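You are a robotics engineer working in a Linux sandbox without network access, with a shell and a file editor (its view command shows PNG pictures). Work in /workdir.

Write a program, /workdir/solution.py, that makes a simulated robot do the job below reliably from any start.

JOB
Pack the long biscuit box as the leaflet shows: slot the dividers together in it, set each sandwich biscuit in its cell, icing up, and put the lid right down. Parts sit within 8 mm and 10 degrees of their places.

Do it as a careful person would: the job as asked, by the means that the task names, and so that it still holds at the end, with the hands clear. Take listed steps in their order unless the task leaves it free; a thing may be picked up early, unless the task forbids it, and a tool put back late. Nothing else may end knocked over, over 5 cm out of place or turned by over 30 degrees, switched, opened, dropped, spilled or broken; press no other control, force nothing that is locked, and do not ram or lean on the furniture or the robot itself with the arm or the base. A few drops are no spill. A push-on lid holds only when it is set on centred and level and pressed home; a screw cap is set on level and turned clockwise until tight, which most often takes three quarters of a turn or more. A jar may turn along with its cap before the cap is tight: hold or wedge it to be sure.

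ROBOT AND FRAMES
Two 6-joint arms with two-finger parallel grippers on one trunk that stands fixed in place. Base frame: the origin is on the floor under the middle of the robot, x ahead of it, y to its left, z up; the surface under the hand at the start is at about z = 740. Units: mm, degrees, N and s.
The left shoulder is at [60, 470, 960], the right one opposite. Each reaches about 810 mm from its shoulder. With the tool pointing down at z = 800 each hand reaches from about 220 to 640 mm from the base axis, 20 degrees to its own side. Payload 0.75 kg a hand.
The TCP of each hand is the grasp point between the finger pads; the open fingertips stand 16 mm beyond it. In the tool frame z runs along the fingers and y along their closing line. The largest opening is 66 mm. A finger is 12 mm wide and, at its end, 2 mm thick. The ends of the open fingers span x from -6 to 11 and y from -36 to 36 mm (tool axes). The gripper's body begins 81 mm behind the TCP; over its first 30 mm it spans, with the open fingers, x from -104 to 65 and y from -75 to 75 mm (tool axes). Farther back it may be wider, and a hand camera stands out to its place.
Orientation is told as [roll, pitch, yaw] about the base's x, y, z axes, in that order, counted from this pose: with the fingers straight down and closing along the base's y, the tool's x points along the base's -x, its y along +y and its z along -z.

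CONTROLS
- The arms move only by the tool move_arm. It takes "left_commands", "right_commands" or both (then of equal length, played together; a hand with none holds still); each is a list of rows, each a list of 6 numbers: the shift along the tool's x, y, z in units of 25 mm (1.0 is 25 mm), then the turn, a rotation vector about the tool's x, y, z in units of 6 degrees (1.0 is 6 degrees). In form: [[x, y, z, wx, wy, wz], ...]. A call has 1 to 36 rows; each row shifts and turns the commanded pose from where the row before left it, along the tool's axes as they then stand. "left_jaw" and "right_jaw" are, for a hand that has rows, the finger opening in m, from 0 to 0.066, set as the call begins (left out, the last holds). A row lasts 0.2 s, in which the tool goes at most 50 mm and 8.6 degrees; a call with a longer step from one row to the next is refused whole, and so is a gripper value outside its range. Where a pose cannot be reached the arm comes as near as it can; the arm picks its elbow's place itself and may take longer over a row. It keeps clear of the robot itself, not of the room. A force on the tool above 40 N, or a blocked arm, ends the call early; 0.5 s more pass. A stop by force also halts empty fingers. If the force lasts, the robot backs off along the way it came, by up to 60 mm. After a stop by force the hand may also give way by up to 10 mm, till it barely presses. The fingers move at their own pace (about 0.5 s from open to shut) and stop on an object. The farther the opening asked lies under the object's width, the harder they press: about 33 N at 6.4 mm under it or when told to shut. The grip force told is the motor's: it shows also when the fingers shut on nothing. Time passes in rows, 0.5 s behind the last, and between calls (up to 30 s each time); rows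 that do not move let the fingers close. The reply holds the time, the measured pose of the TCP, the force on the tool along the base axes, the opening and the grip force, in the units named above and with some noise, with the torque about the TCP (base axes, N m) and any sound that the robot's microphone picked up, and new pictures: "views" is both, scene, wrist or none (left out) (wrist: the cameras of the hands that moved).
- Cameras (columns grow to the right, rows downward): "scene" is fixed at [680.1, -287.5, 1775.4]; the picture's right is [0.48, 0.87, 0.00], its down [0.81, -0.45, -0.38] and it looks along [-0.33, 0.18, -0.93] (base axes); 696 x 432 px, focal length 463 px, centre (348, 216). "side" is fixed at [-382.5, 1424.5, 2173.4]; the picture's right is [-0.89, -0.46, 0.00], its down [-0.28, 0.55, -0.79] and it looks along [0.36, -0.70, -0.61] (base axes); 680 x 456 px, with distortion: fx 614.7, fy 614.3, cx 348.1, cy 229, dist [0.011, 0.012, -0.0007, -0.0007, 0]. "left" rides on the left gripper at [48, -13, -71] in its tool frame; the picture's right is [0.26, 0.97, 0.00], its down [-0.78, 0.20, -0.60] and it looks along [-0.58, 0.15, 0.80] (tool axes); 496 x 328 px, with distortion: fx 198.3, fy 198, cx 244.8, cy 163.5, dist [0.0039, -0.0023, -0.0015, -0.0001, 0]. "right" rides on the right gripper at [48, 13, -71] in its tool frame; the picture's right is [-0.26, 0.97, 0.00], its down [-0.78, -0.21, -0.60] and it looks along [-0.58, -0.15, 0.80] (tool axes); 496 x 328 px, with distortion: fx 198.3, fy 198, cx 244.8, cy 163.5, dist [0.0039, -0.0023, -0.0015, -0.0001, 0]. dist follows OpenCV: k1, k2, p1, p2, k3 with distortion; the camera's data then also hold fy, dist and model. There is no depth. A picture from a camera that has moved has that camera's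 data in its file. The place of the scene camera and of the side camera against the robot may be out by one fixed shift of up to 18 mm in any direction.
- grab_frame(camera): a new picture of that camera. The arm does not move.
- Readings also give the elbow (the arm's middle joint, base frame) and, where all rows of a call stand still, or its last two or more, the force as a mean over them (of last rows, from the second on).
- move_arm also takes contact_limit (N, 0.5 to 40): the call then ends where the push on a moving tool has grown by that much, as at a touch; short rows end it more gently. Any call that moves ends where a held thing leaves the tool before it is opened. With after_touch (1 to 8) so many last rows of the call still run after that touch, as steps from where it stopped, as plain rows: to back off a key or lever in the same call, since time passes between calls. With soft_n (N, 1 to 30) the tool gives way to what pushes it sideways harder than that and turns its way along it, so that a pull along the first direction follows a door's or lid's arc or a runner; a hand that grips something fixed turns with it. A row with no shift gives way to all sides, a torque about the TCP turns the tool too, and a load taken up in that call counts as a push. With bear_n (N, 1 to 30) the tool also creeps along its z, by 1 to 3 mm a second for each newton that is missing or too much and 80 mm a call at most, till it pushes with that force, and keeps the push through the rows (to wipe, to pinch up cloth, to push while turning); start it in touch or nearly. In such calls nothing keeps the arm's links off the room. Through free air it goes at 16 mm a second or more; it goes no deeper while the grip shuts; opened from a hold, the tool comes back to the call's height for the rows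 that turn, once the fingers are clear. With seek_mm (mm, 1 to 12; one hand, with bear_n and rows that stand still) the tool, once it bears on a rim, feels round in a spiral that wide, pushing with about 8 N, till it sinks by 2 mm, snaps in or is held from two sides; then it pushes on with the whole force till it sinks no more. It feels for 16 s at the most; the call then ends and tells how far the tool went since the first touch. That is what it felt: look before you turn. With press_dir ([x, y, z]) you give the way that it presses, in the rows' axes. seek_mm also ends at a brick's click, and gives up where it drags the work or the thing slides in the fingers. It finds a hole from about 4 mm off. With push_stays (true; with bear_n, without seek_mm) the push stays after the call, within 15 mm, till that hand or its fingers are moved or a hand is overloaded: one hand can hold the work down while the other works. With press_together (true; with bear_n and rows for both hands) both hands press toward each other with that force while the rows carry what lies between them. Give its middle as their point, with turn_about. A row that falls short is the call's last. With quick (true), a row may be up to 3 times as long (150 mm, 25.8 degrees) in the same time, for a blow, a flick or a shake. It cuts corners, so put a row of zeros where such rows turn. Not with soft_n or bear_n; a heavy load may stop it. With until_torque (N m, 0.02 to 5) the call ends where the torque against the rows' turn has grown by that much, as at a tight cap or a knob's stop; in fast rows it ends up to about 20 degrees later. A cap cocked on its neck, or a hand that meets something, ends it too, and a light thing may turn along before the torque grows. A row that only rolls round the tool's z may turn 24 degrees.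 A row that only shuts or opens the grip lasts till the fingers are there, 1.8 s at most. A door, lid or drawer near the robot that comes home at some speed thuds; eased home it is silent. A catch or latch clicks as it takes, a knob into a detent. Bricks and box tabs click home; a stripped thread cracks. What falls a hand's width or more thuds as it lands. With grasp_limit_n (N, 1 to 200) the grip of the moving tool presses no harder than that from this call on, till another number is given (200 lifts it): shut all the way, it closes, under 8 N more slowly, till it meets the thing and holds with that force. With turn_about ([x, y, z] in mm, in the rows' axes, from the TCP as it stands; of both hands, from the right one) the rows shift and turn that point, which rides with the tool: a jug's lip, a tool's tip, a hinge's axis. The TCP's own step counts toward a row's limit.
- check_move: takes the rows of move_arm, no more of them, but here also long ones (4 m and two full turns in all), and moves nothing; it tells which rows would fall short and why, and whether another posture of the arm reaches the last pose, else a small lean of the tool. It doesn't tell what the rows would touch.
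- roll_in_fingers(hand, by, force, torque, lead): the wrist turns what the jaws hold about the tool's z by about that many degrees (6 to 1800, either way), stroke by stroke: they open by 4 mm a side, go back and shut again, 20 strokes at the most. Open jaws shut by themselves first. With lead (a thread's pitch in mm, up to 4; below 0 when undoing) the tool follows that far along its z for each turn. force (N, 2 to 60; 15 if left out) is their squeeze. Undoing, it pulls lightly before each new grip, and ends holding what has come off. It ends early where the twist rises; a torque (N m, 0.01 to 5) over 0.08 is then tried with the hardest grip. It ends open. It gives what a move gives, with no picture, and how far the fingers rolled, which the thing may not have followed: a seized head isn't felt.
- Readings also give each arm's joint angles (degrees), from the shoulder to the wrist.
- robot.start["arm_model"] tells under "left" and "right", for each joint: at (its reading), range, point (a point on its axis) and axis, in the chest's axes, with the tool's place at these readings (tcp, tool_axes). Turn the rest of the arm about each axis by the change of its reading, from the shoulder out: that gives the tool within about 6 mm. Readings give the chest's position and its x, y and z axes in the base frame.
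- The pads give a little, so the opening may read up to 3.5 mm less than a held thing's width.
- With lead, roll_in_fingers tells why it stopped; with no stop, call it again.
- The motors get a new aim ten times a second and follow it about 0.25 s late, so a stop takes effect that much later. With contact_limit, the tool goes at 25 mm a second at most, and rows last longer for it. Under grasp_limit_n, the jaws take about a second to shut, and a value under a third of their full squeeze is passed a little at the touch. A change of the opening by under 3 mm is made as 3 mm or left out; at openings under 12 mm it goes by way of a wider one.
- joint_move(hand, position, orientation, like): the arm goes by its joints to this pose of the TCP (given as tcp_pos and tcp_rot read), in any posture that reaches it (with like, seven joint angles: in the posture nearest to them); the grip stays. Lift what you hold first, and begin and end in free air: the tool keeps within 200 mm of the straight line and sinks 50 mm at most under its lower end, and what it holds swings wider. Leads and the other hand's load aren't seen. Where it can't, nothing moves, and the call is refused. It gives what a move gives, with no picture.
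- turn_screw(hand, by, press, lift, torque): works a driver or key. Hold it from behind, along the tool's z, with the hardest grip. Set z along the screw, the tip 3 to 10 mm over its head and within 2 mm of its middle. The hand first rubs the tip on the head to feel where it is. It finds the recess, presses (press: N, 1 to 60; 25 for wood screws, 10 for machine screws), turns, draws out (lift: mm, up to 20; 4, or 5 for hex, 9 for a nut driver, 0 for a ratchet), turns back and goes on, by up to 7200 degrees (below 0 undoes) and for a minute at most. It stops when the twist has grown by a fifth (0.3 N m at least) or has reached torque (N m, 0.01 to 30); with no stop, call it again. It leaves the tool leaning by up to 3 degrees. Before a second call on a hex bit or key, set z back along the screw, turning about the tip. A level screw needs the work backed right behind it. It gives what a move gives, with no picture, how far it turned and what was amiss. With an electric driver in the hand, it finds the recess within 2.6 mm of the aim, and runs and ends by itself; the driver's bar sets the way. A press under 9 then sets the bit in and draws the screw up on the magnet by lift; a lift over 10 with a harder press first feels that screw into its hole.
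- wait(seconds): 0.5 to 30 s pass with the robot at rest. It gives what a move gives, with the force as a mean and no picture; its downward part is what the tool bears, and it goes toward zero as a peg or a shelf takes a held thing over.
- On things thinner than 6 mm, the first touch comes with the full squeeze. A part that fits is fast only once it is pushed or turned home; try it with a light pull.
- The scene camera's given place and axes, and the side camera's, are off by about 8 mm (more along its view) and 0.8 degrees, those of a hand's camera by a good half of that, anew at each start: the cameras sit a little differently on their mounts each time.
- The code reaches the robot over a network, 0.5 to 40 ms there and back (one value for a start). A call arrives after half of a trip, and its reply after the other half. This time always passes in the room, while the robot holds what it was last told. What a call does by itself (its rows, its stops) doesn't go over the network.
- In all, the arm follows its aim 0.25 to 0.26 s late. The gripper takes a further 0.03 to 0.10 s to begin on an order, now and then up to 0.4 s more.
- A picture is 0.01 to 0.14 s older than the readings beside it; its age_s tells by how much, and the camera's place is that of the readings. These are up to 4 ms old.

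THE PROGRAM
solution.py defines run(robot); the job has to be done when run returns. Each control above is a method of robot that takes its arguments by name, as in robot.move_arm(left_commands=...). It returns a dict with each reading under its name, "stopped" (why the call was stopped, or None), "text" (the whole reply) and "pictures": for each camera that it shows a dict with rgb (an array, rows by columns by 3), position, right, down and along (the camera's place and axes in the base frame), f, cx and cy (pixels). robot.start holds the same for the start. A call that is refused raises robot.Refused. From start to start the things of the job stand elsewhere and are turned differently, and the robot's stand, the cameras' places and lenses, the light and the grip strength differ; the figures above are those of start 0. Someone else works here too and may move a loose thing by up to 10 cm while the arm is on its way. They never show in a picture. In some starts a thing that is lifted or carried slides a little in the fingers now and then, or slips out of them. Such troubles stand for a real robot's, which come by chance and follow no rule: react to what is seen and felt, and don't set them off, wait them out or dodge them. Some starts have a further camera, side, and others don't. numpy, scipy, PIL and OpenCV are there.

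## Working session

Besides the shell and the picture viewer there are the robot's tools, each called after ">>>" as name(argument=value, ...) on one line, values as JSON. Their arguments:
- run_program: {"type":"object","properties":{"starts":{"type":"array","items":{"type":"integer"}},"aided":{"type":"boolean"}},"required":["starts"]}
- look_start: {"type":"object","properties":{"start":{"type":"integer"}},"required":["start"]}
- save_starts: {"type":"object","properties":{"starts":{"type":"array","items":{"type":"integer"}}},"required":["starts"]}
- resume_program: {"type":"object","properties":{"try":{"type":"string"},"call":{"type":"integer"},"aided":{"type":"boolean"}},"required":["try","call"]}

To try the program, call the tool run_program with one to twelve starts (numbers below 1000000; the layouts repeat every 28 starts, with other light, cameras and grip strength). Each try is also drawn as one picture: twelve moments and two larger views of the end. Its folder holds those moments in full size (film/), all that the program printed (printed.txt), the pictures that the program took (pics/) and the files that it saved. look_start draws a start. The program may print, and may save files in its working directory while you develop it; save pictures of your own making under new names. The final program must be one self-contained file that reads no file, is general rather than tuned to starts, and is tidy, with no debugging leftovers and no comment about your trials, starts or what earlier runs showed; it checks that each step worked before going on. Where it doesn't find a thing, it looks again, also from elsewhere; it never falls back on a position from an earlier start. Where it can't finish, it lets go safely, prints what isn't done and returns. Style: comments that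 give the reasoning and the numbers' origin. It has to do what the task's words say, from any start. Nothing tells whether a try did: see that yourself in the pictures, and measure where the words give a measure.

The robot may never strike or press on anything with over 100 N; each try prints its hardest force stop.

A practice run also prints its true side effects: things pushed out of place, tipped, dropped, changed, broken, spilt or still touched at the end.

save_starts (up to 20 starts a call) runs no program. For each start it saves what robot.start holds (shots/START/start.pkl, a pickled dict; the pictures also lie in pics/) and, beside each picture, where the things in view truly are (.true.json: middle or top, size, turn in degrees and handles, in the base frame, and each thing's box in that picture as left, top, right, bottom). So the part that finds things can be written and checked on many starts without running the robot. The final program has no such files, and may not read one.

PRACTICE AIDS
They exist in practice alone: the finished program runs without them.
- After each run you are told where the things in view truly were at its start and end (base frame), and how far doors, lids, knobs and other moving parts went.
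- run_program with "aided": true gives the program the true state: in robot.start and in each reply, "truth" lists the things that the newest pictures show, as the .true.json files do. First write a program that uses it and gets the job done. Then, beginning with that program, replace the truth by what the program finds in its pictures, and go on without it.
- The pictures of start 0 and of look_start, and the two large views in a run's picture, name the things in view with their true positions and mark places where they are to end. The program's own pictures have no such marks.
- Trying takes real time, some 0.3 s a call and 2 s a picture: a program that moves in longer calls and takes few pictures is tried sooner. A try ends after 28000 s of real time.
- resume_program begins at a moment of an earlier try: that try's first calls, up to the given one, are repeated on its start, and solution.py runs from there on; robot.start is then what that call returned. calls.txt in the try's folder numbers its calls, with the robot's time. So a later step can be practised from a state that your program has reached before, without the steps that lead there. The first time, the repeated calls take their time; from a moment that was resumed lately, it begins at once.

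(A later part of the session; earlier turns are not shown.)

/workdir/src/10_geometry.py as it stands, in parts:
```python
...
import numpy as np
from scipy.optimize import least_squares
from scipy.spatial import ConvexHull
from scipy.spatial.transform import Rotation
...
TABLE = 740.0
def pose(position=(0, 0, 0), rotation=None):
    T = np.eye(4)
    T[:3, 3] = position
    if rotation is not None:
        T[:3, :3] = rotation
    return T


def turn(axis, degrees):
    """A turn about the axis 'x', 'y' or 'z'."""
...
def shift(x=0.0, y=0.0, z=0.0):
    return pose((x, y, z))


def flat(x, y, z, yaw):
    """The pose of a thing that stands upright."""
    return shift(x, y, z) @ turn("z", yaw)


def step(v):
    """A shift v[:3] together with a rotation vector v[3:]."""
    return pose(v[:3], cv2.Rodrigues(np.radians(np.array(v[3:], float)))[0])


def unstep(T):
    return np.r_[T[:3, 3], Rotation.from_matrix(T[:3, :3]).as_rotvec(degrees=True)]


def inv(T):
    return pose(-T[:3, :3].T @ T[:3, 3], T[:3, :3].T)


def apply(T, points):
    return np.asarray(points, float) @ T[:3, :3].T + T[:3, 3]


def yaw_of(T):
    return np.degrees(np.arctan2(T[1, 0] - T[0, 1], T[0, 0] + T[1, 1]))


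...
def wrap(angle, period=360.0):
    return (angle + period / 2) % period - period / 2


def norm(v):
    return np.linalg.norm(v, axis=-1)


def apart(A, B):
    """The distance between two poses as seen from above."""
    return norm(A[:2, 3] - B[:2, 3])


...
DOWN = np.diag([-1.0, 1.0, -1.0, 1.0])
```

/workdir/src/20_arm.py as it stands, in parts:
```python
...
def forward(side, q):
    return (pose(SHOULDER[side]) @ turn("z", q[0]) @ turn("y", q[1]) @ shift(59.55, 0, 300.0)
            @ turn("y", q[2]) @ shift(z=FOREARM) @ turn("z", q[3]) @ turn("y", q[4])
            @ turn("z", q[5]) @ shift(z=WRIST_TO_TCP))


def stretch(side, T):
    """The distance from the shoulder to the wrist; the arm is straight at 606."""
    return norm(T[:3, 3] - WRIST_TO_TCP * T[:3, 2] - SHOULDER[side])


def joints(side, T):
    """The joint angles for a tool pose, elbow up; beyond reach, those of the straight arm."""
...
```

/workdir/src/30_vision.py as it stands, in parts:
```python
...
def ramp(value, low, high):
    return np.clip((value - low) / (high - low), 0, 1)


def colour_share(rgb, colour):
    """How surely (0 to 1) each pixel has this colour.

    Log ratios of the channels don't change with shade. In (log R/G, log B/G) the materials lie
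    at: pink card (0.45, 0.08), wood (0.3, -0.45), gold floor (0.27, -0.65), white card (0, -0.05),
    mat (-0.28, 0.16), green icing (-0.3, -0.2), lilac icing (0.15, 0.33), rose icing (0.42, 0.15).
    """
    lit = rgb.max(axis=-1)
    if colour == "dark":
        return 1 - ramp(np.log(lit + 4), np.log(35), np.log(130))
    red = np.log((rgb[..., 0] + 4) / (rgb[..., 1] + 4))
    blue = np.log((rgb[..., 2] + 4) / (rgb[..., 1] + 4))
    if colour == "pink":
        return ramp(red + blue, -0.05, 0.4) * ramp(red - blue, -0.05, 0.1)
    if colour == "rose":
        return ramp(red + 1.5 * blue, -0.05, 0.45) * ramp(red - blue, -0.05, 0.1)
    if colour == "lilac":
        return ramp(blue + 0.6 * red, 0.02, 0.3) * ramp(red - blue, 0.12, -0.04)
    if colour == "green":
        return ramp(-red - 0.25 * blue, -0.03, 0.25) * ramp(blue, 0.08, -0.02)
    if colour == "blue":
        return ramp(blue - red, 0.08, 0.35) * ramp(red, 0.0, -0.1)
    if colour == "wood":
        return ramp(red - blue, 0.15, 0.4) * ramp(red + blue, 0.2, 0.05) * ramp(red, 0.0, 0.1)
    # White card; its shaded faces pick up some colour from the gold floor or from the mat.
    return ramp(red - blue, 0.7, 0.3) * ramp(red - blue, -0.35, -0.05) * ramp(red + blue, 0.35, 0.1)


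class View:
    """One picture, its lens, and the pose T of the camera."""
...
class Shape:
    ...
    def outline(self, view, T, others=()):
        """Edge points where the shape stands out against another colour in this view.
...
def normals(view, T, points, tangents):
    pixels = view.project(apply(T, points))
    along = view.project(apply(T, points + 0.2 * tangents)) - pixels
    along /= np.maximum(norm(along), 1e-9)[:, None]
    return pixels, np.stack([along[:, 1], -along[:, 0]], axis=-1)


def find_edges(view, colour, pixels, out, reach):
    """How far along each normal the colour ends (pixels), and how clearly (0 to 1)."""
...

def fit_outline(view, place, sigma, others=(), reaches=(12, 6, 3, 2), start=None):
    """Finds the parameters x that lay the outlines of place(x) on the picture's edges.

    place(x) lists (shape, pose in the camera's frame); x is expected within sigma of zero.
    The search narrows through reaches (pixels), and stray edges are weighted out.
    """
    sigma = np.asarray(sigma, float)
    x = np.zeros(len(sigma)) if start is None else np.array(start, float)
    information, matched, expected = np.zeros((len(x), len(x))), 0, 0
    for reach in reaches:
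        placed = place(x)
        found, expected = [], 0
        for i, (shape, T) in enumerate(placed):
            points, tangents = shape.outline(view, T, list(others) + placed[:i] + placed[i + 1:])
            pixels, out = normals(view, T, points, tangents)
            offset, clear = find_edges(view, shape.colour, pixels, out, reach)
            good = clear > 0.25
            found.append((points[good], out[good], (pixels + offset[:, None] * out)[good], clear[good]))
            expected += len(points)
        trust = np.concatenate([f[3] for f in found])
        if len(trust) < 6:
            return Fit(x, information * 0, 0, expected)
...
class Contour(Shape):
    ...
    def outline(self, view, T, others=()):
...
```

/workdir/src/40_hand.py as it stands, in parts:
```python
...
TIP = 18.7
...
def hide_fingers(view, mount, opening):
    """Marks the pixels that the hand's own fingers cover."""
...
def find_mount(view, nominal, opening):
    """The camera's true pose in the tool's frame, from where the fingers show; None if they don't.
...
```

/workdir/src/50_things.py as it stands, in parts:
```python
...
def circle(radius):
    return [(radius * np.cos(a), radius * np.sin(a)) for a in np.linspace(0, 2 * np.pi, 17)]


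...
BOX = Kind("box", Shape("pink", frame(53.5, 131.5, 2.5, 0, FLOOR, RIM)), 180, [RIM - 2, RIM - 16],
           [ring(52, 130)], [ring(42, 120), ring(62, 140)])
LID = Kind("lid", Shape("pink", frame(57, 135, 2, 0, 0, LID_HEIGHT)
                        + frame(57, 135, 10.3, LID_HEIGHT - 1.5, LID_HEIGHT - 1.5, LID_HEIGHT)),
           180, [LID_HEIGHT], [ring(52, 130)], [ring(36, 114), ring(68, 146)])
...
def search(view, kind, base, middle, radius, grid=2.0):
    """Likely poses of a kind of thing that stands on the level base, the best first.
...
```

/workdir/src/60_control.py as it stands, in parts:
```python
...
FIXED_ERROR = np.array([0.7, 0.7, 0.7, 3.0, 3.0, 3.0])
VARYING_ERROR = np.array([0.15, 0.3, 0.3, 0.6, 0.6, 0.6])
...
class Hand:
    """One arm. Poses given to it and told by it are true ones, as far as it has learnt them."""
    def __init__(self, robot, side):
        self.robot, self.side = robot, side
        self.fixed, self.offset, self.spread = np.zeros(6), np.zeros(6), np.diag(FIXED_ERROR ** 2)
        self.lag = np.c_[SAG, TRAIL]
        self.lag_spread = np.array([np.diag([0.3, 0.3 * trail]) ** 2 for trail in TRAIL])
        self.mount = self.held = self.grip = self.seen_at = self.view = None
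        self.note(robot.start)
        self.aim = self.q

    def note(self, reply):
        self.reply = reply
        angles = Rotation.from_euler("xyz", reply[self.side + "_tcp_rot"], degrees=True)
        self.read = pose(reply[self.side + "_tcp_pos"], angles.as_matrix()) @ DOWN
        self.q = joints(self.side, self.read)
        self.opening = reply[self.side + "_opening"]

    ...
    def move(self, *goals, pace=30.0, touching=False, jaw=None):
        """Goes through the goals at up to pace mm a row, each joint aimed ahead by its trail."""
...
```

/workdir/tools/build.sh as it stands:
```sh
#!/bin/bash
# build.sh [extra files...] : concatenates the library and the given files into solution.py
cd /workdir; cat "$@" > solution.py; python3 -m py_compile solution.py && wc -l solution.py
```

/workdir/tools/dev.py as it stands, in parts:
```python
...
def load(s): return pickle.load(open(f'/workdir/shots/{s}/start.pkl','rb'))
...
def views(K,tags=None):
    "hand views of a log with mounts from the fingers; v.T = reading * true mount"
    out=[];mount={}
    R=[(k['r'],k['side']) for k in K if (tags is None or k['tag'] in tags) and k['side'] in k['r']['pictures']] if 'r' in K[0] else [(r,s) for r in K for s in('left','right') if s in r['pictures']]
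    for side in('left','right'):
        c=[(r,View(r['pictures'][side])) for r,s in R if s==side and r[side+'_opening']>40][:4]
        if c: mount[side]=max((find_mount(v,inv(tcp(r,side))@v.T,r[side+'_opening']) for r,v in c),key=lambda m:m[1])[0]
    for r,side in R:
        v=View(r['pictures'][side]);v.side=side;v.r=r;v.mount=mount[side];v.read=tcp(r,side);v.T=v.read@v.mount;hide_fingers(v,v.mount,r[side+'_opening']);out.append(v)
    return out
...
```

```bash
cd /workdir; python3 - <<'E'
p='/workdir/src/30_vision.py';t=open(p).read()
t=t.replace('''def fit_outline(view, place, sigma, others=(), reaches=(12, 6, 3, 2), start=None):
    """Finds the parameters x that lay the outlines of place(x) on the picture's edges.

    place(x) lists (shape, pose in the camera's frame); x is expected within sigma of zero.
''','''def fit_outline(view, place, sigma, others=lambda x: [], reaches=(12, 6, 3, 2), start=None):
    """Finds the parameters x that lay the outlines of place(x) on the picture's edges.

    place(x) lists (shape, pose in the camera's frame), and others(x) what else may be in the
    way; x is expected within sigma of zero.
''')
t=t.replace("list(others) + placed[:i]","others(x) + placed[:i]")
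t=t.replace('''    return ramp(red - blue, 0.7, 0.3) * ramp(red - blue, -0.35, -0.05) * ramp(red + blue, 0.35, 0.1)''','''    return (ramp(red - blue, 0.7, 0.3) * ramp(red - blue, -0.35, -0.05) * ramp(red + blue, 0.35, 0.1)
            * ramp(lit, 20, 50))''')
open(p,'w').write(t)
p='/workdir/src/10_geometry.py';t=open(p).read()
t=t.replace("from scipy.optimize import least_squares\n","from scipy.linalg import block_diag\n")
t=t.replace('''def unstep(T):''','''def about(point, T):
    """The turn T, made about a point."""
    return pose(point) @ T @ inv(pose(point))


def unstep(T):''')
open(p,'w').write(t)
p='/workdir/src/60_control.py';t=open(p).read()
t=t.replace("self.fixed, self.offset, self.spread = np.zeros(6), np.zeros(6), np.diag(FIXED_ERROR ** 2)","self.fixed, self.offset, self.spread = None, np.zeros(6), np.diag(FIXED_ERROR ** 2)")
t=t.rstrip()+'''

    def settle(self, T, within=0.7, point=None, rise=5.0):
        """Comes down on T again and again, till a point of the tool rests close enough to its place.

        A small step alone would stick or overshoot; a run-up from above repeats to half a millimetre.
        """
        point = np.array([(0, 0, TIP)] if point is None else point, float)
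        for _ in range(6):
            miss = apply(self.T, point) - apply(T, point)
            if norm(miss[:, :2]).max() < within and np.abs(miss[:, 2]).max() < 2 * within + 0.3:
                break
            self.move(shift(z=rise) @ T, T, pace=2.5)

    def set_jaw(self, opening, **options):
        self.play([self.aim] * 2, opening, **options)

    def strain(self, T):
        """How awkward a pose is: near full stretch, near the end of the roll, or with the wrist
        straight, where its two rolls work against each other."""
        if not self.reaches(T, 7):
            return np.inf
        q = joints(self.side, T)
        return ((max(stretch(self.side, T) - 545, 0) / 25) ** 2 + (q[5] / 130) ** 4 + (q[3] / 70) ** 2
                + (max(30 - q[4], 0) / 10) ** 2)

    def look(self):
        """A new picture. What was learnt of the arm's error in another posture fades."""
        self.note(self.robot.grab_frame(camera=self.side))
        view = self.view = View(self.reply["pictures"][self.side])
        if self.mount is None:
            mount, share = find_mount(view, inv(self.read) @ view.T, self.opening)
            if share < 0.7:
                return None
            self.mount = mount
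        if self.seen_at is not None:
            keep = np.exp(-norm(self.q - self.seen_at) / 30)
            if self.fixed is not None:
                self.offset = self.fixed + keep * (self.offset - self.fixed)
                self.spread = keep ** 2 * self.spread[:6, :6]
            self.spread[:6, :6] += np.diag(2 * (1 - keep ** 2) * VARYING_ERROR ** 2 + 0.03 ** 2)
        self.seen_at = self.q
        view.T = self.T @ self.mount
        hide_fingers(view, self.mount, self.opening)
        return view

    def locate(self, thing, T, others, doubt=(15, 15, 0.5, 10), least=0.55):
        """Measures, in the last picture, a thing that stands about at T, and the arm's own error
        with it. doubt tells how far its x, y, z and yaw may be out; None goes on from the last
        measurement of a thing that has stayed put. Tells whether the thing showed clearly."""
        prior = self.spread if doubt is None else block_diag(self.spread[:6, :6], np.diag(doubt) ** 2)
        root = np.linalg.cholesky(prior)

        def seen(v):
            x = root @ v
            return inv(forward(self.side, self.q + self.offset + x[:6]) @ self.mount) @ T @ flat(*x[6:])

        def covers(v):
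            return ([(other.kind.shape, seen(v) @ inv(thing.T) @ other.T) for other in others]
                    + ([(self.held.kind.shape, inv(self.mount) @ self.grip)] if self.held else []))

        reaches = (20, 14, 9, 5, 3, 2) if thing.kind.radius > 30 else (14, 9, 5, 3, 2)
        fit = fit_outline(self.view, lambda v: [(thing.kind.shape, seen(v))], np.ones(10), covers, reaches)
        if fit.share < least or fit.matched < 25:
            return False
        x = root @ fit.x
        self.spread = root @ np.linalg.inv(np.eye(10) + fit.information) @ root.T
        self.offset = self.offset + x[:6]
        self.view.T = self.T @ self.mount
        thing.T = T @ flat(*x[6:])
        return True

    def locate_held(self, others=(), doubt=(3, 3, 3, 4, 4, 4)):
        """Measures, in the last picture, how the held thing sits in the fingers."""
        tips = inv(self.grip) @ shift(z=TIP)
        covers = [(other.kind.shape, inv(self.view.T) @ other.T) for other in others]
        fit = fit_outline(self.view, lambda x: [(self.held.kind.shape, inv(self.mount) @ shift(z=TIP) @ step(x) @ inv(tips))],
                          doubt, lambda x: covers, (12, 8, 5, 3, 2))
        if fit.share < 0.5 or fit.matched < 15:
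            return False
        self.grip = shift(z=TIP) @ step(fit.x) @ inv(tips)
        self.held.T = self.T @ self.grip
        return True

'''
open(p,'w').write(t)
E
cat > src/70_table.py <<'E'
# ---------------------------------------------------------------------------------------------
# Finding things, and taking them.
# ---------------------------------------------------------------------------------------------

PARK = {"left": flat(300, 420, 960, 0) @ DOWN, "right": flat(320, -440, 960, 0) @ DOWN}
# Spots to look at in a search. A picture from 300 mm covers some 200 mm ahead and 500 mm across.
SPOTS = {"left": [(x, y) for x in (300, 450, 600) for y in (-50, 190, 420)],
         "right": [(x, y) for x in (280, 420, 560, 680) for y in (50, -130, -430)]}


def pinch(x, y, z, yaw, lean, bite=4.0):
    """A tool pose whose pads, bite mm above their tips, meet at a point. A lean about the closing
    line draws the wrist back to the camera's side and leaves the pads upright."""
    return flat(x, y, z, yaw) @ turn("y", -lean) @ DOWN @ shift(-1.7, 0, bite - TIP)


def easiest(hand, options, stations):
    """Of (cost, tool pose on a thing) options, the one that is easiest at all the thing's stations."""
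    costs = [cost + max(hand.strain(S @ G) for S in stations) for cost, G in options]
    return min(costs), options[int(np.argmin(costs))][1]


class Table:
    """What is known of the things on the table, and the two hands that work there."""

    def __init__(self, robot):
        self.robot = robot
        self.left, self.right = Hand(robot, "left"), Hand(robot, "right")
        self.things, self.packed, self.box = [], [], None

    def around(self, thing):
        """The things that may cover this one in a picture."""
        return [other for other in self.things if other is not thing and other not in (self.left.held, self.right.held)
                and apart(other.T, thing.T) < other.kind.radius + thing.kind.radius + 40]

    def overlook(self, hand, point, distance=300.0, yaw=0.0):
        """Shows a point to the hand's camera, 14 degrees off the fingers' line, where they hide nothing."""
        ray = np.array([-np.sin(np.radians(14)), 0, np.cos(np.radians(14))])
        options = []
        for turned, lean in itertools.product(range(-90, 91, 15), range(-10, 50, 5)):
            T = pose(point) @ turn("z", yaw + turned) @ turn("y", -lean) @ DOWN @ pose((-48, 0, 71) - distance * ray)
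            options.append(((turned / 45) ** 2 + (lean / 20) ** 2, T))
        cost, T = easiest(hand, options, [np.eye(4)])
        if np.isfinite(cost):
            hand.move(T, pace=45)
            return hand.look()

    def see(self, hand, thing, radius=120.0):
        """Measures a thing in the hand's last picture: where it was, or else nearby."""
        before = thing.T
        found = hand.locate(thing, thing.T, self.around(thing))
        if not found and radius:
            for _, T in self.candidates(hand.view, thing.kind, thing.T[2, 3], thing.T[:2, 3], radius, thing)[:3]:
                T = T @ turn("z", wrap(yaw_of(T) - yaw_of(before), thing.kind.period or 1e-6) - yaw_of(T) + yaw_of(before))
                found = found or hand.locate(thing, T, [other for other in self.packed if thing is self.box])
        if found and thing is self.box:
            for part in self.packed:
                part.T = thing.T @ inv(before) @ part.T
        return found

    def candidates(self, view, kind, base, middle, radius, sought=None):
        """search(), without the places of the box, the lid and what is packed."""
        taken = [thing for thing in self.things if thing.kind in (BOX, LID) and thing is not sought]
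        return [(score, T) for score, T in search(view, kind, base, middle, radius)
                if not any((np.abs((inv(thing.T) @ T)[:2, 3]) < (60, 138)).all() for thing in taken)]

E
cat > tools/debug.py <<'E'

# ---- debug ----
import pickle, os, sys, time
np.set_printoptions(suppress=True,precision=2,linewidth=200)
_fit=fit_outline;DBG=dict(n=0,tag='',ims={},on=True)
def _draw(view,placed,others,label,sc=1.5):
    im=cv2.resize((255*(view.rgb[...,::-1]/255)**.8).astype(np.uint8),None,fx=sc,fy=sc,interpolation=cv2.INTER_CUBIC)
    for i,(s,T) in enumerate(placed):
        p,t=s.outline(view,T,others+placed[:i]+placed[i+1:])
        if not len(p): continue
        px,out=normals(view,T,p,t);off,cl=find_edges(view,s.colour,px,out,2)
        for (u,v),o,c in zip(px,off,cl): cv2.circle(im,(int((u+.5)*sc),int((v+.5)*sc)),1,(0,255,0) if c>.25 and abs(o)<1 else (255,0,0),-1)
    im=im[::-1,::-1].copy();cv2.putText(im,label,(4,18),0,.55,(0,255,255),1);return im
_LOG=open('log.txt','w');_robot=[None]
def log(*a): print(*a,file=_LOG,flush=True)
def fit_outline(view,place,sigma,others=lambda x:[],reaches=(12,6,3,2),start=None):
    f=_fit(view,place,sigma,others,reaches,start);pl=place(f.x)
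    if pl[0][0].colour!='dark':
        DBG['n']+=1;name=[k.name for k in globals().values() if isinstance(k,Kind) and k.shape is pl[0][0]]
        label=f"{DBG['n']} {sys._getframe(1).f_code.co_name} {name[0] if name else ''} m{f.matched} s{f.share:.2f}"
        log('   fit',label,'pic',DBG.get('pic'),'' if len(f.x)==10 else f.x)
        DBG['ims'][DBG['n']]=cv2.imencode('.jpg',_draw(view,pl,others(f.x),label),[1,85])[1]
    return f
_look=Hand.look
def look(self):
    v=_look(self);DBG['pic']=DBG.get('pic',0)+1
    DBG.setdefault('looks',[]).append(dict(side=self.side,q=self.q,offset=self.offset,mount=self.mount,opening=self.opening,grip=self.grip,held=self.held and self.held.kind.name,time=self.reply.get('time'),
        picture={k:(cv2.imencode('.png',np.asarray(x,np.uint8))[1] if k=='rgb' else x) for k,x in self.reply['pictures'][self.side].items()}))
    log(f"look {DBG['pic']} {self.side} t={self.reply.get('time')} open {self.opening}",p4(self.T@shift(z=TIP)@DOWN));return v
Hand.look=look
_loc=Hand.locate
def locate(self,thing,*a,**k):
    r=_loc(self,thing,*a,**k)
    if r: log('      ->',thing.kind.name,p4(thing.T),'off',self.offset)
    return r
Hand.locate=locate
_play=Hand.play
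def play(self,*a,**k):
    r=_play(self,*a,**k)
    if not r: log('PLAY STOPPED',self.reply['stopped'],[l for l in self.reply['text'].split('\n') if 'reach' in l])
    s=[l for l in self.reply['text'].split('\n') if any(w in l for w in('sound','heard','thud','click','crack'))]
    if s: log('SOUND',self.reply['time'],s)
    return r
Hand.play=play
def p4(T):
    y=yaw_of(T);l=unstep(turn('z',-y)@T);return f'[{T[0,3]:.1f} {T[1,3]:.1f} {T[2,3]:.1f}] yaw {y:.2f} tilt {l[3]:.2f} {l[4]:.2f}'
_run=run
def run(robot):
    try: _run(robot)
    except Exception:
        import traceback;log(traceback.format_exc());print(traceback.format_exc()[-600:])
    finally: pickle.dump(DBG,open('dbg.pkl','wb'))
E
cat > tools/show.py <<'E'
import sys,pickle,cv2,numpy as np
# show.py run cols scale n1 n2 ... (fit numbers; pN = raw look N)
D=pickle.load(open(f'/workdir/runs/{sys.argv[1]}/dbg.pkl','rb'));cols=int(sys.argv[2]);sc=float(sys.argv[3]);ims=[]
for a in sys.argv[4:]:
    if a[0]=='p':
        im=cv2.imdecode(D['looks'][int(a[1:])-1]['picture']['rgb'],1)[::-1,::-1,::-1];im=cv2.resize((255*(im/255)**.8).astype(np.uint8),(744,492),interpolation=cv2.INTER_CUBIC);cv2.putText(im,a,(4,18),0,.55,(0,255,255),1)
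    else: im=cv2.imdecode(D['ims'][int(a)],1)
    ims.append(cv2.resize(im,None,fx=sc,fy=sc,interpolation=cv2.INTER_AREA))
while len(ims)%cols: ims.append(ims[0]*0)
cv2.imwrite('/workdir/v/a.png',np.vstack([np.hstack(ims[i:i+cols]) for i in range(0,len(ims),cols)]))
E
cat > tools/e9.py <<'E'
def run(robot):
    W=Table(robot);L,R=W.left,W.right
    L.move(PARK['left'],pace=45)
    for p in ((420,-130),(560,-130),(420,-430),(560,-430),(280,-430)): W.overlook(R,(*p,TABLE))
    for y in (0,):
        for p,yaw in (((400,-100),0),((330,-50),60)): W.overlook(R,(*p,TABLE),220,yaw)
    R.move(PARK['right'],pace=45)
    for p in ((450,190),(600,190),(300,190),(450,-50),(300,-50)): W.overlook(L,(*p,TABLE))
E
tools/build.sh src/[1-7]*.py tools/e9.py tools/debug.py
```

```text
880 solution.py
```

>>> run_program(starts=[1,9,19,26])

```text
start 1: the program ran to its end; ended at 2 s after 2 calls; force stops 0; side effects: none; picture: runs/014_start1/film.png
truly, at the start (base frame, mm): long biscuit box middle [410.0, -16.0, 757.0], turned -71.0 degrees; long divider middle [389.0, -333.0, 759.0], turned -101.0 degrees; short divider middle [531.0, -284.0, 759.0], turned -11.0 degrees; short divider middle [521.0, -333.0, 759.0], turned -11.0 degrees; short divider middle [512.0, -382.0, 759.0], turned -11.0 degrees; short divider middle [502.0, -431.0, 759.0], turned -11.0 degrees; heart sandwich biscuit middle [460.0, 229.0, 754.0], turned -90.0 degrees; flower sandwich biscuit middle [395.0, 361.0, 754.0], turned -90.0 degrees; round sandwich biscuit middle [592.0, 294.0, 754.0], turned -90.0 degrees; heart sandwich biscuit middle [461.0, 361.0, 754.0], turned -90.0 degrees; flower sandwich biscuit middle [526.0, 228.0, 754.0], turned -90.0 degrees; flower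 sandwich biscuit middle [394.0, 295.0, 754.0], turned -90.0 degrees; heart sandwich biscuit middle [527.0, 361.0, 754.0], turned -90.0 degrees; round sandwich biscuit middle [592.0, 228.0, 754.0], turned -90.0 degrees; flower sandwich biscuit middle [460.0, 295.0, 754.0], turned -90.0 degrees; heart sandwich biscuit middle [394.0, 229.0, 754.0], turned -90.0 degrees
truly, at the end (base frame, mm): long biscuit box middle [410.0, -16.0, 757.0], turned -71.0 degrees; long divider middle [389.0, -333.0, 759.0], turned -101.0 degrees; short divider middle [531.0, -284.0, 759.0], turned -11.0 degrees; short divider middle [521.0, -333.0, 759.0], turned -11.0 degrees; short divider middle [512.0, -382.0, 759.0], turned -11.0 degrees; short divider middle [502.0, -431.0, 759.0], turned -11.0 degrees; heart sandwich biscuit middle [460.0, 229.0, 754.0], turned -90.0 degrees; flower sandwich biscuit middle [395.0, 361.0, 754.0], turned -90.0 degrees; round sandwich biscuit middle [592.0, 294.0, 754.0], turned -90.0 degrees; heart sandwich biscuit middle [461.0, 361.0, 754.0], turned -90.0 degrees; flower sandwich biscuit middle [526.0, 228.0, 754.0], turned -90.0 degrees; flower sandwich biscuit middle [394.0, 295.0, 754.0], turned -90.0 degrees; heart sandwich biscuit middle [527.0, 361.0, 754.0], turned -90.0 degrees; round sandwich biscuit middle [592.0, 228.0, 754.0], turned -90.0 degrees; flower sandwich biscuit middle [460.0, 295.0, 754.0], turned -90.0 degrees; heart sandwich biscuit middle [394.0, 229.0, 754.0], turned -90.0 degrees
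lag[:, 0] + ways * self.lag[:, 1])[1:]), jaw)
  File "solution.py", line 867, in play
    r=_play(self,*a,**k)
  File "solution.py", line 624, in play
    self.note(self.robot.move_arm(**{self.side + "_commands": rows[first:first + 36]}, **options))
              ~~~~~~~~~~~~~~~~~~~^^^^^^^^^^^^^^^^^^^^^^^^^^^^^^^^^^^^^^^^^^^^^^^^^^^^^^^^^^^^^^^^
           ~~~~~~~~~~~~^^
Refused: row 2 steps farther than a row can; nothing moved

start 9: the program ran to its end; ended at 4 s after 3 calls; force stops 0; side effects: none; picture: runs/014_start9/film.png
truly, at the start (base frame, mm): long biscuit box middle [473.0, -119.0, 757.0], turned -99.0 degrees; long divider middle [443.0, -420.0, 759.0], turned -104.0 degrees; short divider middle [598.0, -411.0, 759.0], turned -24.0 degrees; short divider middle [578.0, -457.0, 759.0], turned -24.0 degrees; short divider middle [558.0, -503.0, 759.0], turned -24.0 degrees; short divider middle [538.0, -549.0, 759.0], turned -24.0 degrees; heart sandwich biscuit middle [522.0, 114.0, 754.0], turned -82.0 degrees; flower sandwich biscuit middle [438.0, 235.0, 754.0], turned -82.0 degrees; round sandwich biscuit middle [644.0, 197.0, 754.0], turned -82.0 degrees; heart sandwich biscuit middle [504.0, 244.0, 754.0], turned -82.0 degrees; flower sandwich biscuit middle [587.0, 122.0, 754.0], turned -82.0 degrees; flower sandwich biscuit middle [447.0, 170.0, 754.0], turned -82.0 degrees; heart sandwich biscuit middle [569.0, 253.0, 754.0], turned -82.0 degrees; round sandwich biscuit middle [652.0, 131.0, 754.0], turned -82.0 degrees; flower sandwich biscuit middle [513.0, 179.0, 754.0], turned -82.0 degrees; heart sandwich biscuit middle [456.0, 105.0, 754.0], turned -82.0 degrees
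truly, at the end (base frame, mm): long biscuit box middle [473.0, -119.0, 757.0], turned -99.0 degrees; long divider middle [443.0, -420.0, 759.0], turned -104.0 degrees; short divider middle [598.0, -411.0, 759.0], turned -24.0 degrees; short divider middle [578.0, -457.0, 759.0], turned -24.0 degrees; short divider middle [558.0, -503.0, 759.0], turned -24.0 degrees; short divider middle [538.0, -549.0, 759.0], turned -24.0 degrees; heart sandwich biscuit middle [522.0, 114.0, 754.0], turned -82.0 degrees; flower sandwich biscuit middle [438.0, 235.0, 754.0], turned -82.0 degrees; round sandwich biscuit middle [644.0, 197.0, 754.0], turned -82.0 degrees; heart sandwich biscuit middle [504.0, 244.0, 754.0], turned -82.0 degrees; flower sandwich biscuit middle [587.0, 122.0, 754.0], turned -82.0 degrees; flower sandwich biscuit middle [447.0, 170.0, 754.0], turned -82.0 degrees; heart sandwich biscuit middle [569.0, 253.0, 754.0], turned -82.0 degrees; round sandwich biscuit middle [652.0, 131.0, 754.0], turned -82.0 degrees; flower sandwich biscuit middle [513.0, 179.0, 754.0], turned -82.0 degrees; heart sandwich biscuit middle [456.0, 105.0, 754.0], turned -82.0 degrees
                          ~~~~~~~~~~^^^^^^^^^^^^^^
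  File "solution.py", line 800, in overlook
    return hand.look()
           ~~~~~~~~~^^
  File "solution.py", line 854, in look
    v=_look(self);DBG['pic']=DBG.get('pic',0)+1
  File "solution.py", line 699, in look
    self.note(self.robot.grab_frame(camera=self.side))
    ~~~~~~~~~^^^^^^^^^^^^^^^^^^^^^^^^^^^^^^^^^^^^^^^^^
  File "solution.py", line 603, in note
    angles = Rotation.from_euler("xyz", reply[self.side + "_tcp_rot"], degrees=True)
                                        ~~~~~^^^^^^^^^^^^^^^^^^^^^^^^
KeyError: 'right_tcp_rot'

start 19: the program ran to its end; ended at 4 s after 3 calls; force stops 0; side effects: none; picture: runs/014_start19/film.png
truly, at the start (base frame, mm): long biscuit box middle [332.0, -125.0, 757.0], turned -90.0 degrees; long divider middle [260.0, -418.0, 759.0], turned 62.0 degrees; short divider middle [425.0, -389.0, 759.0], turned -13.0 degrees; short divider middle [413.0, -438.0, 759.0], turned -13.0 degrees; short divider middle [402.0, -486.0, 759.0], turned -13.0 degrees; short divider middle [390.0, -535.0, 759.0], turned -13.0 degrees; heart sandwich biscuit middle [348.0, 102.0, 754.0], turned -85.0 degrees; flower sandwich biscuit middle [271.0, 227.0, 754.0], turned -85.0 degrees; round sandwich biscuit middle [474.0, 179.0, 754.0], turned -85.0 degrees; heart sandwich biscuit middle [336.0, 233.0, 754.0], turned -85.0 degrees; flower sandwich biscuit middle [414.0, 108.0, 754.0], turned -85.0 degrees; flower sandwich biscuit middle [277.0, 161.0, 754.0], turned -85.0 degrees; heart sandwich biscuit middle [402.0, 239.0, 754.0], turned -85.0 degrees; round sandwich biscuit middle [480.0, 114.0, 754.0], turned -85.0 degrees; flower sandwich biscuit middle [342.0, 167.0, 754.0], turned -85.0 degrees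; heart sandwich biscuit middle [283.0, 96.0, 754.0], turned -85.0 degrees
truly, at the end (base frame, mm): long biscuit box middle [332.0, -125.0, 757.0], turned -90.0 degrees; long divider middle [260.0, -418.0, 759.0], turned 62.0 degrees; short divider middle [425.0, -389.0, 759.0], turned -13.0 degrees; short divider middle [413.0, -438.0, 759.0], turned -13.0 degrees; short divider middle [402.0, -486.0, 759.0], turned -13.0 degrees; short divider middle [390.0, -535.0, 759.0], turned -13.0 degrees; heart sandwich biscuit middle [348.0, 102.0, 754.0], turned -85.0 degrees; flower sandwich biscuit middle [271.0, 227.0, 754.0], turned -85.0 degrees; round sandwich biscuit middle [474.0, 179.0, 754.0], turned -85.0 degrees; heart sandwich biscuit middle [336.0, 233.0, 754.0], turned -85.0 degrees; flower sandwich biscuit middle [414.0, 108.0, 754.0], turned -85.0 degrees; flower sandwich biscuit middle [277.0, 161.0, 754.0], turned -85.0 degrees; heart sandwich biscuit middle [402.0, 239.0, 754.0], turned -85.0 degrees; round sandwich biscuit middle [480.0, 114.0, 754.0], turned -85.0 degrees; flower sandwich biscuit middle [342.0, 167.0, 754.0], turned -85.0 degrees; heart sandwich biscuit middle [283.0, 96.0, 754.0], turned -85.0 degrees
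                          ~~~~~~~~~~^^^^^^^^^^^^^^
  File "solution.py", line 800, in overlook
    return hand.look()
           ~~~~~~~~~^^
  File "solution.py", line 854, in look
    v=_look(self);DBG['pic']=DBG.get('pic',0)+1
  File "solution.py", line 699, in look
    self.note(self.robot.grab_frame(camera=self.side))
    ~~~~~~~~~^^^^^^^^^^^^^^^^^^^^^^^^^^^^^^^^^^^^^^^^^
  File "solution.py", line 603, in note
    angles = Rotation.from_euler("xyz", reply[self.side + "_tcp_rot"], degrees=True)
                                        ~~~~~^^^^^^^^^^^^^^^^^^^^^^^^
KeyError: 'right_tcp_rot'

start 26: the program ran to its end; ended at 4 s after 3 calls; force stops 0; side effects: none; picture: runs/014_start26/film.png
truly, at the start (base frame, mm): long biscuit box middle [411.0, -118.0, 757.0], turned -109.0 degrees; long divider middle [400.0, -470.0, 759.0], turned 89.0 degrees; short divider middle [548.0, -374.0, 759.0], turned -4.0 degrees; short divider middle [544.0, -424.0, 759.0], turned -4.0 degrees; short divider middle [541.0, -474.0, 759.0], turned -4.0 degrees; short divider middle [537.0, -524.0, 759.0], turned -4.0 degrees; heart sandwich biscuit middle [475.0, 120.0, 754.0], turned -73.0 degrees; flower sandwich biscuit middle [374.0, 227.0, 754.0], turned -73.0 degrees; round sandwich biscuit middle [583.0, 221.0, 754.0], turned -73.0 degrees; heart sandwich biscuit middle [437.0, 246.0, 754.0], turned -73.0 degrees; flower sandwich biscuit middle [539.0, 139.0, 754.0], turned -73.0 degrees; flower sandwich biscuit middle [393.0, 164.0, 754.0], turned -73.0 degrees; heart sandwich biscuit middle [501.0, 265.0, 754.0], turned -73.0 degrees; round sandwich biscuit middle [602.0, 158.0, 754.0], turned -73.0 degrees; flower sandwich biscuit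 middle [456.0, 183.0, 754.0], turned -73.0 degrees; heart sandwich biscuit middle [412.0, 101.0, 754.0], turned -73.0 degrees
truly, at the end (base frame, mm): long biscuit box middle [411.0, -118.0, 757.0], turned -109.0 degrees; long divider middle [400.0, -470.0, 759.0], turned 89.0 degrees; short divider middle [548.0, -374.0, 759.0], turned -4.0 degrees; short divider middle [544.0, -424.0, 759.0], turned -4.0 degrees; short divider middle [541.0, -474.0, 759.0], turned -4.0 degrees; short divider middle [537.0, -524.0, 759.0], turned -4.0 degrees; heart sandwich biscuit middle [475.0, 120.0, 754.0], turned -73.0 degrees; flower sandwich biscuit middle [374.0, 227.0, 754.0], turned -73.0 degrees; round sandwich biscuit middle [583.0, 221.0, 754.0], turned -73.0 degrees; heart sandwich biscuit middle [437.0, 246.0, 754.0], turned -73.0 degrees; flower sandwich biscuit middle [539.0, 139.0, 754.0], turned -73.0 degrees; flower sandwich biscuit middle [393.0, 164.0, 754.0], turned -73.0 degrees; heart sandwich biscuit middle [501.0, 265.0, 754.0], turned -73.0 degrees; round sandwich biscuit middle [602.0, 158.0, 754.0], turned -73.0 degrees; flower sandwich biscuit middle [456.0, 183.0, 754.0], turned -73.0 degrees; heart sandwich biscuit middle [412.0, 101.0, 754.0], turned -73.0 degrees
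                          ~~~~~~~~~~^^^^^^^^^^^^^^
  File "solution.py", line 800, in overlook
    return hand.look()
           ~~~~~~~~~^^
  File "solution.py", line 854, in look
    v=_look(self);DBG['pic']=DBG.get('pic',0)+1
  File "solution.py", line 699, in look
    self.note(self.robot.grab_frame(camera=self.side))
    ~~~~~~~~~^^^^^^^^^^^^^^^^^^^^^^^^^^^^^^^^^^^^^^^^^
  File "solution.py", line 603, in note
    angles = Rotation.from_euler("xyz", reply[self.side + "_tcp_rot"], degrees=True)
                                        ~~~~~^^^^^^^^^^^^^^^^^^^^^^^^
KeyError: 'right_tcp_rot'
```

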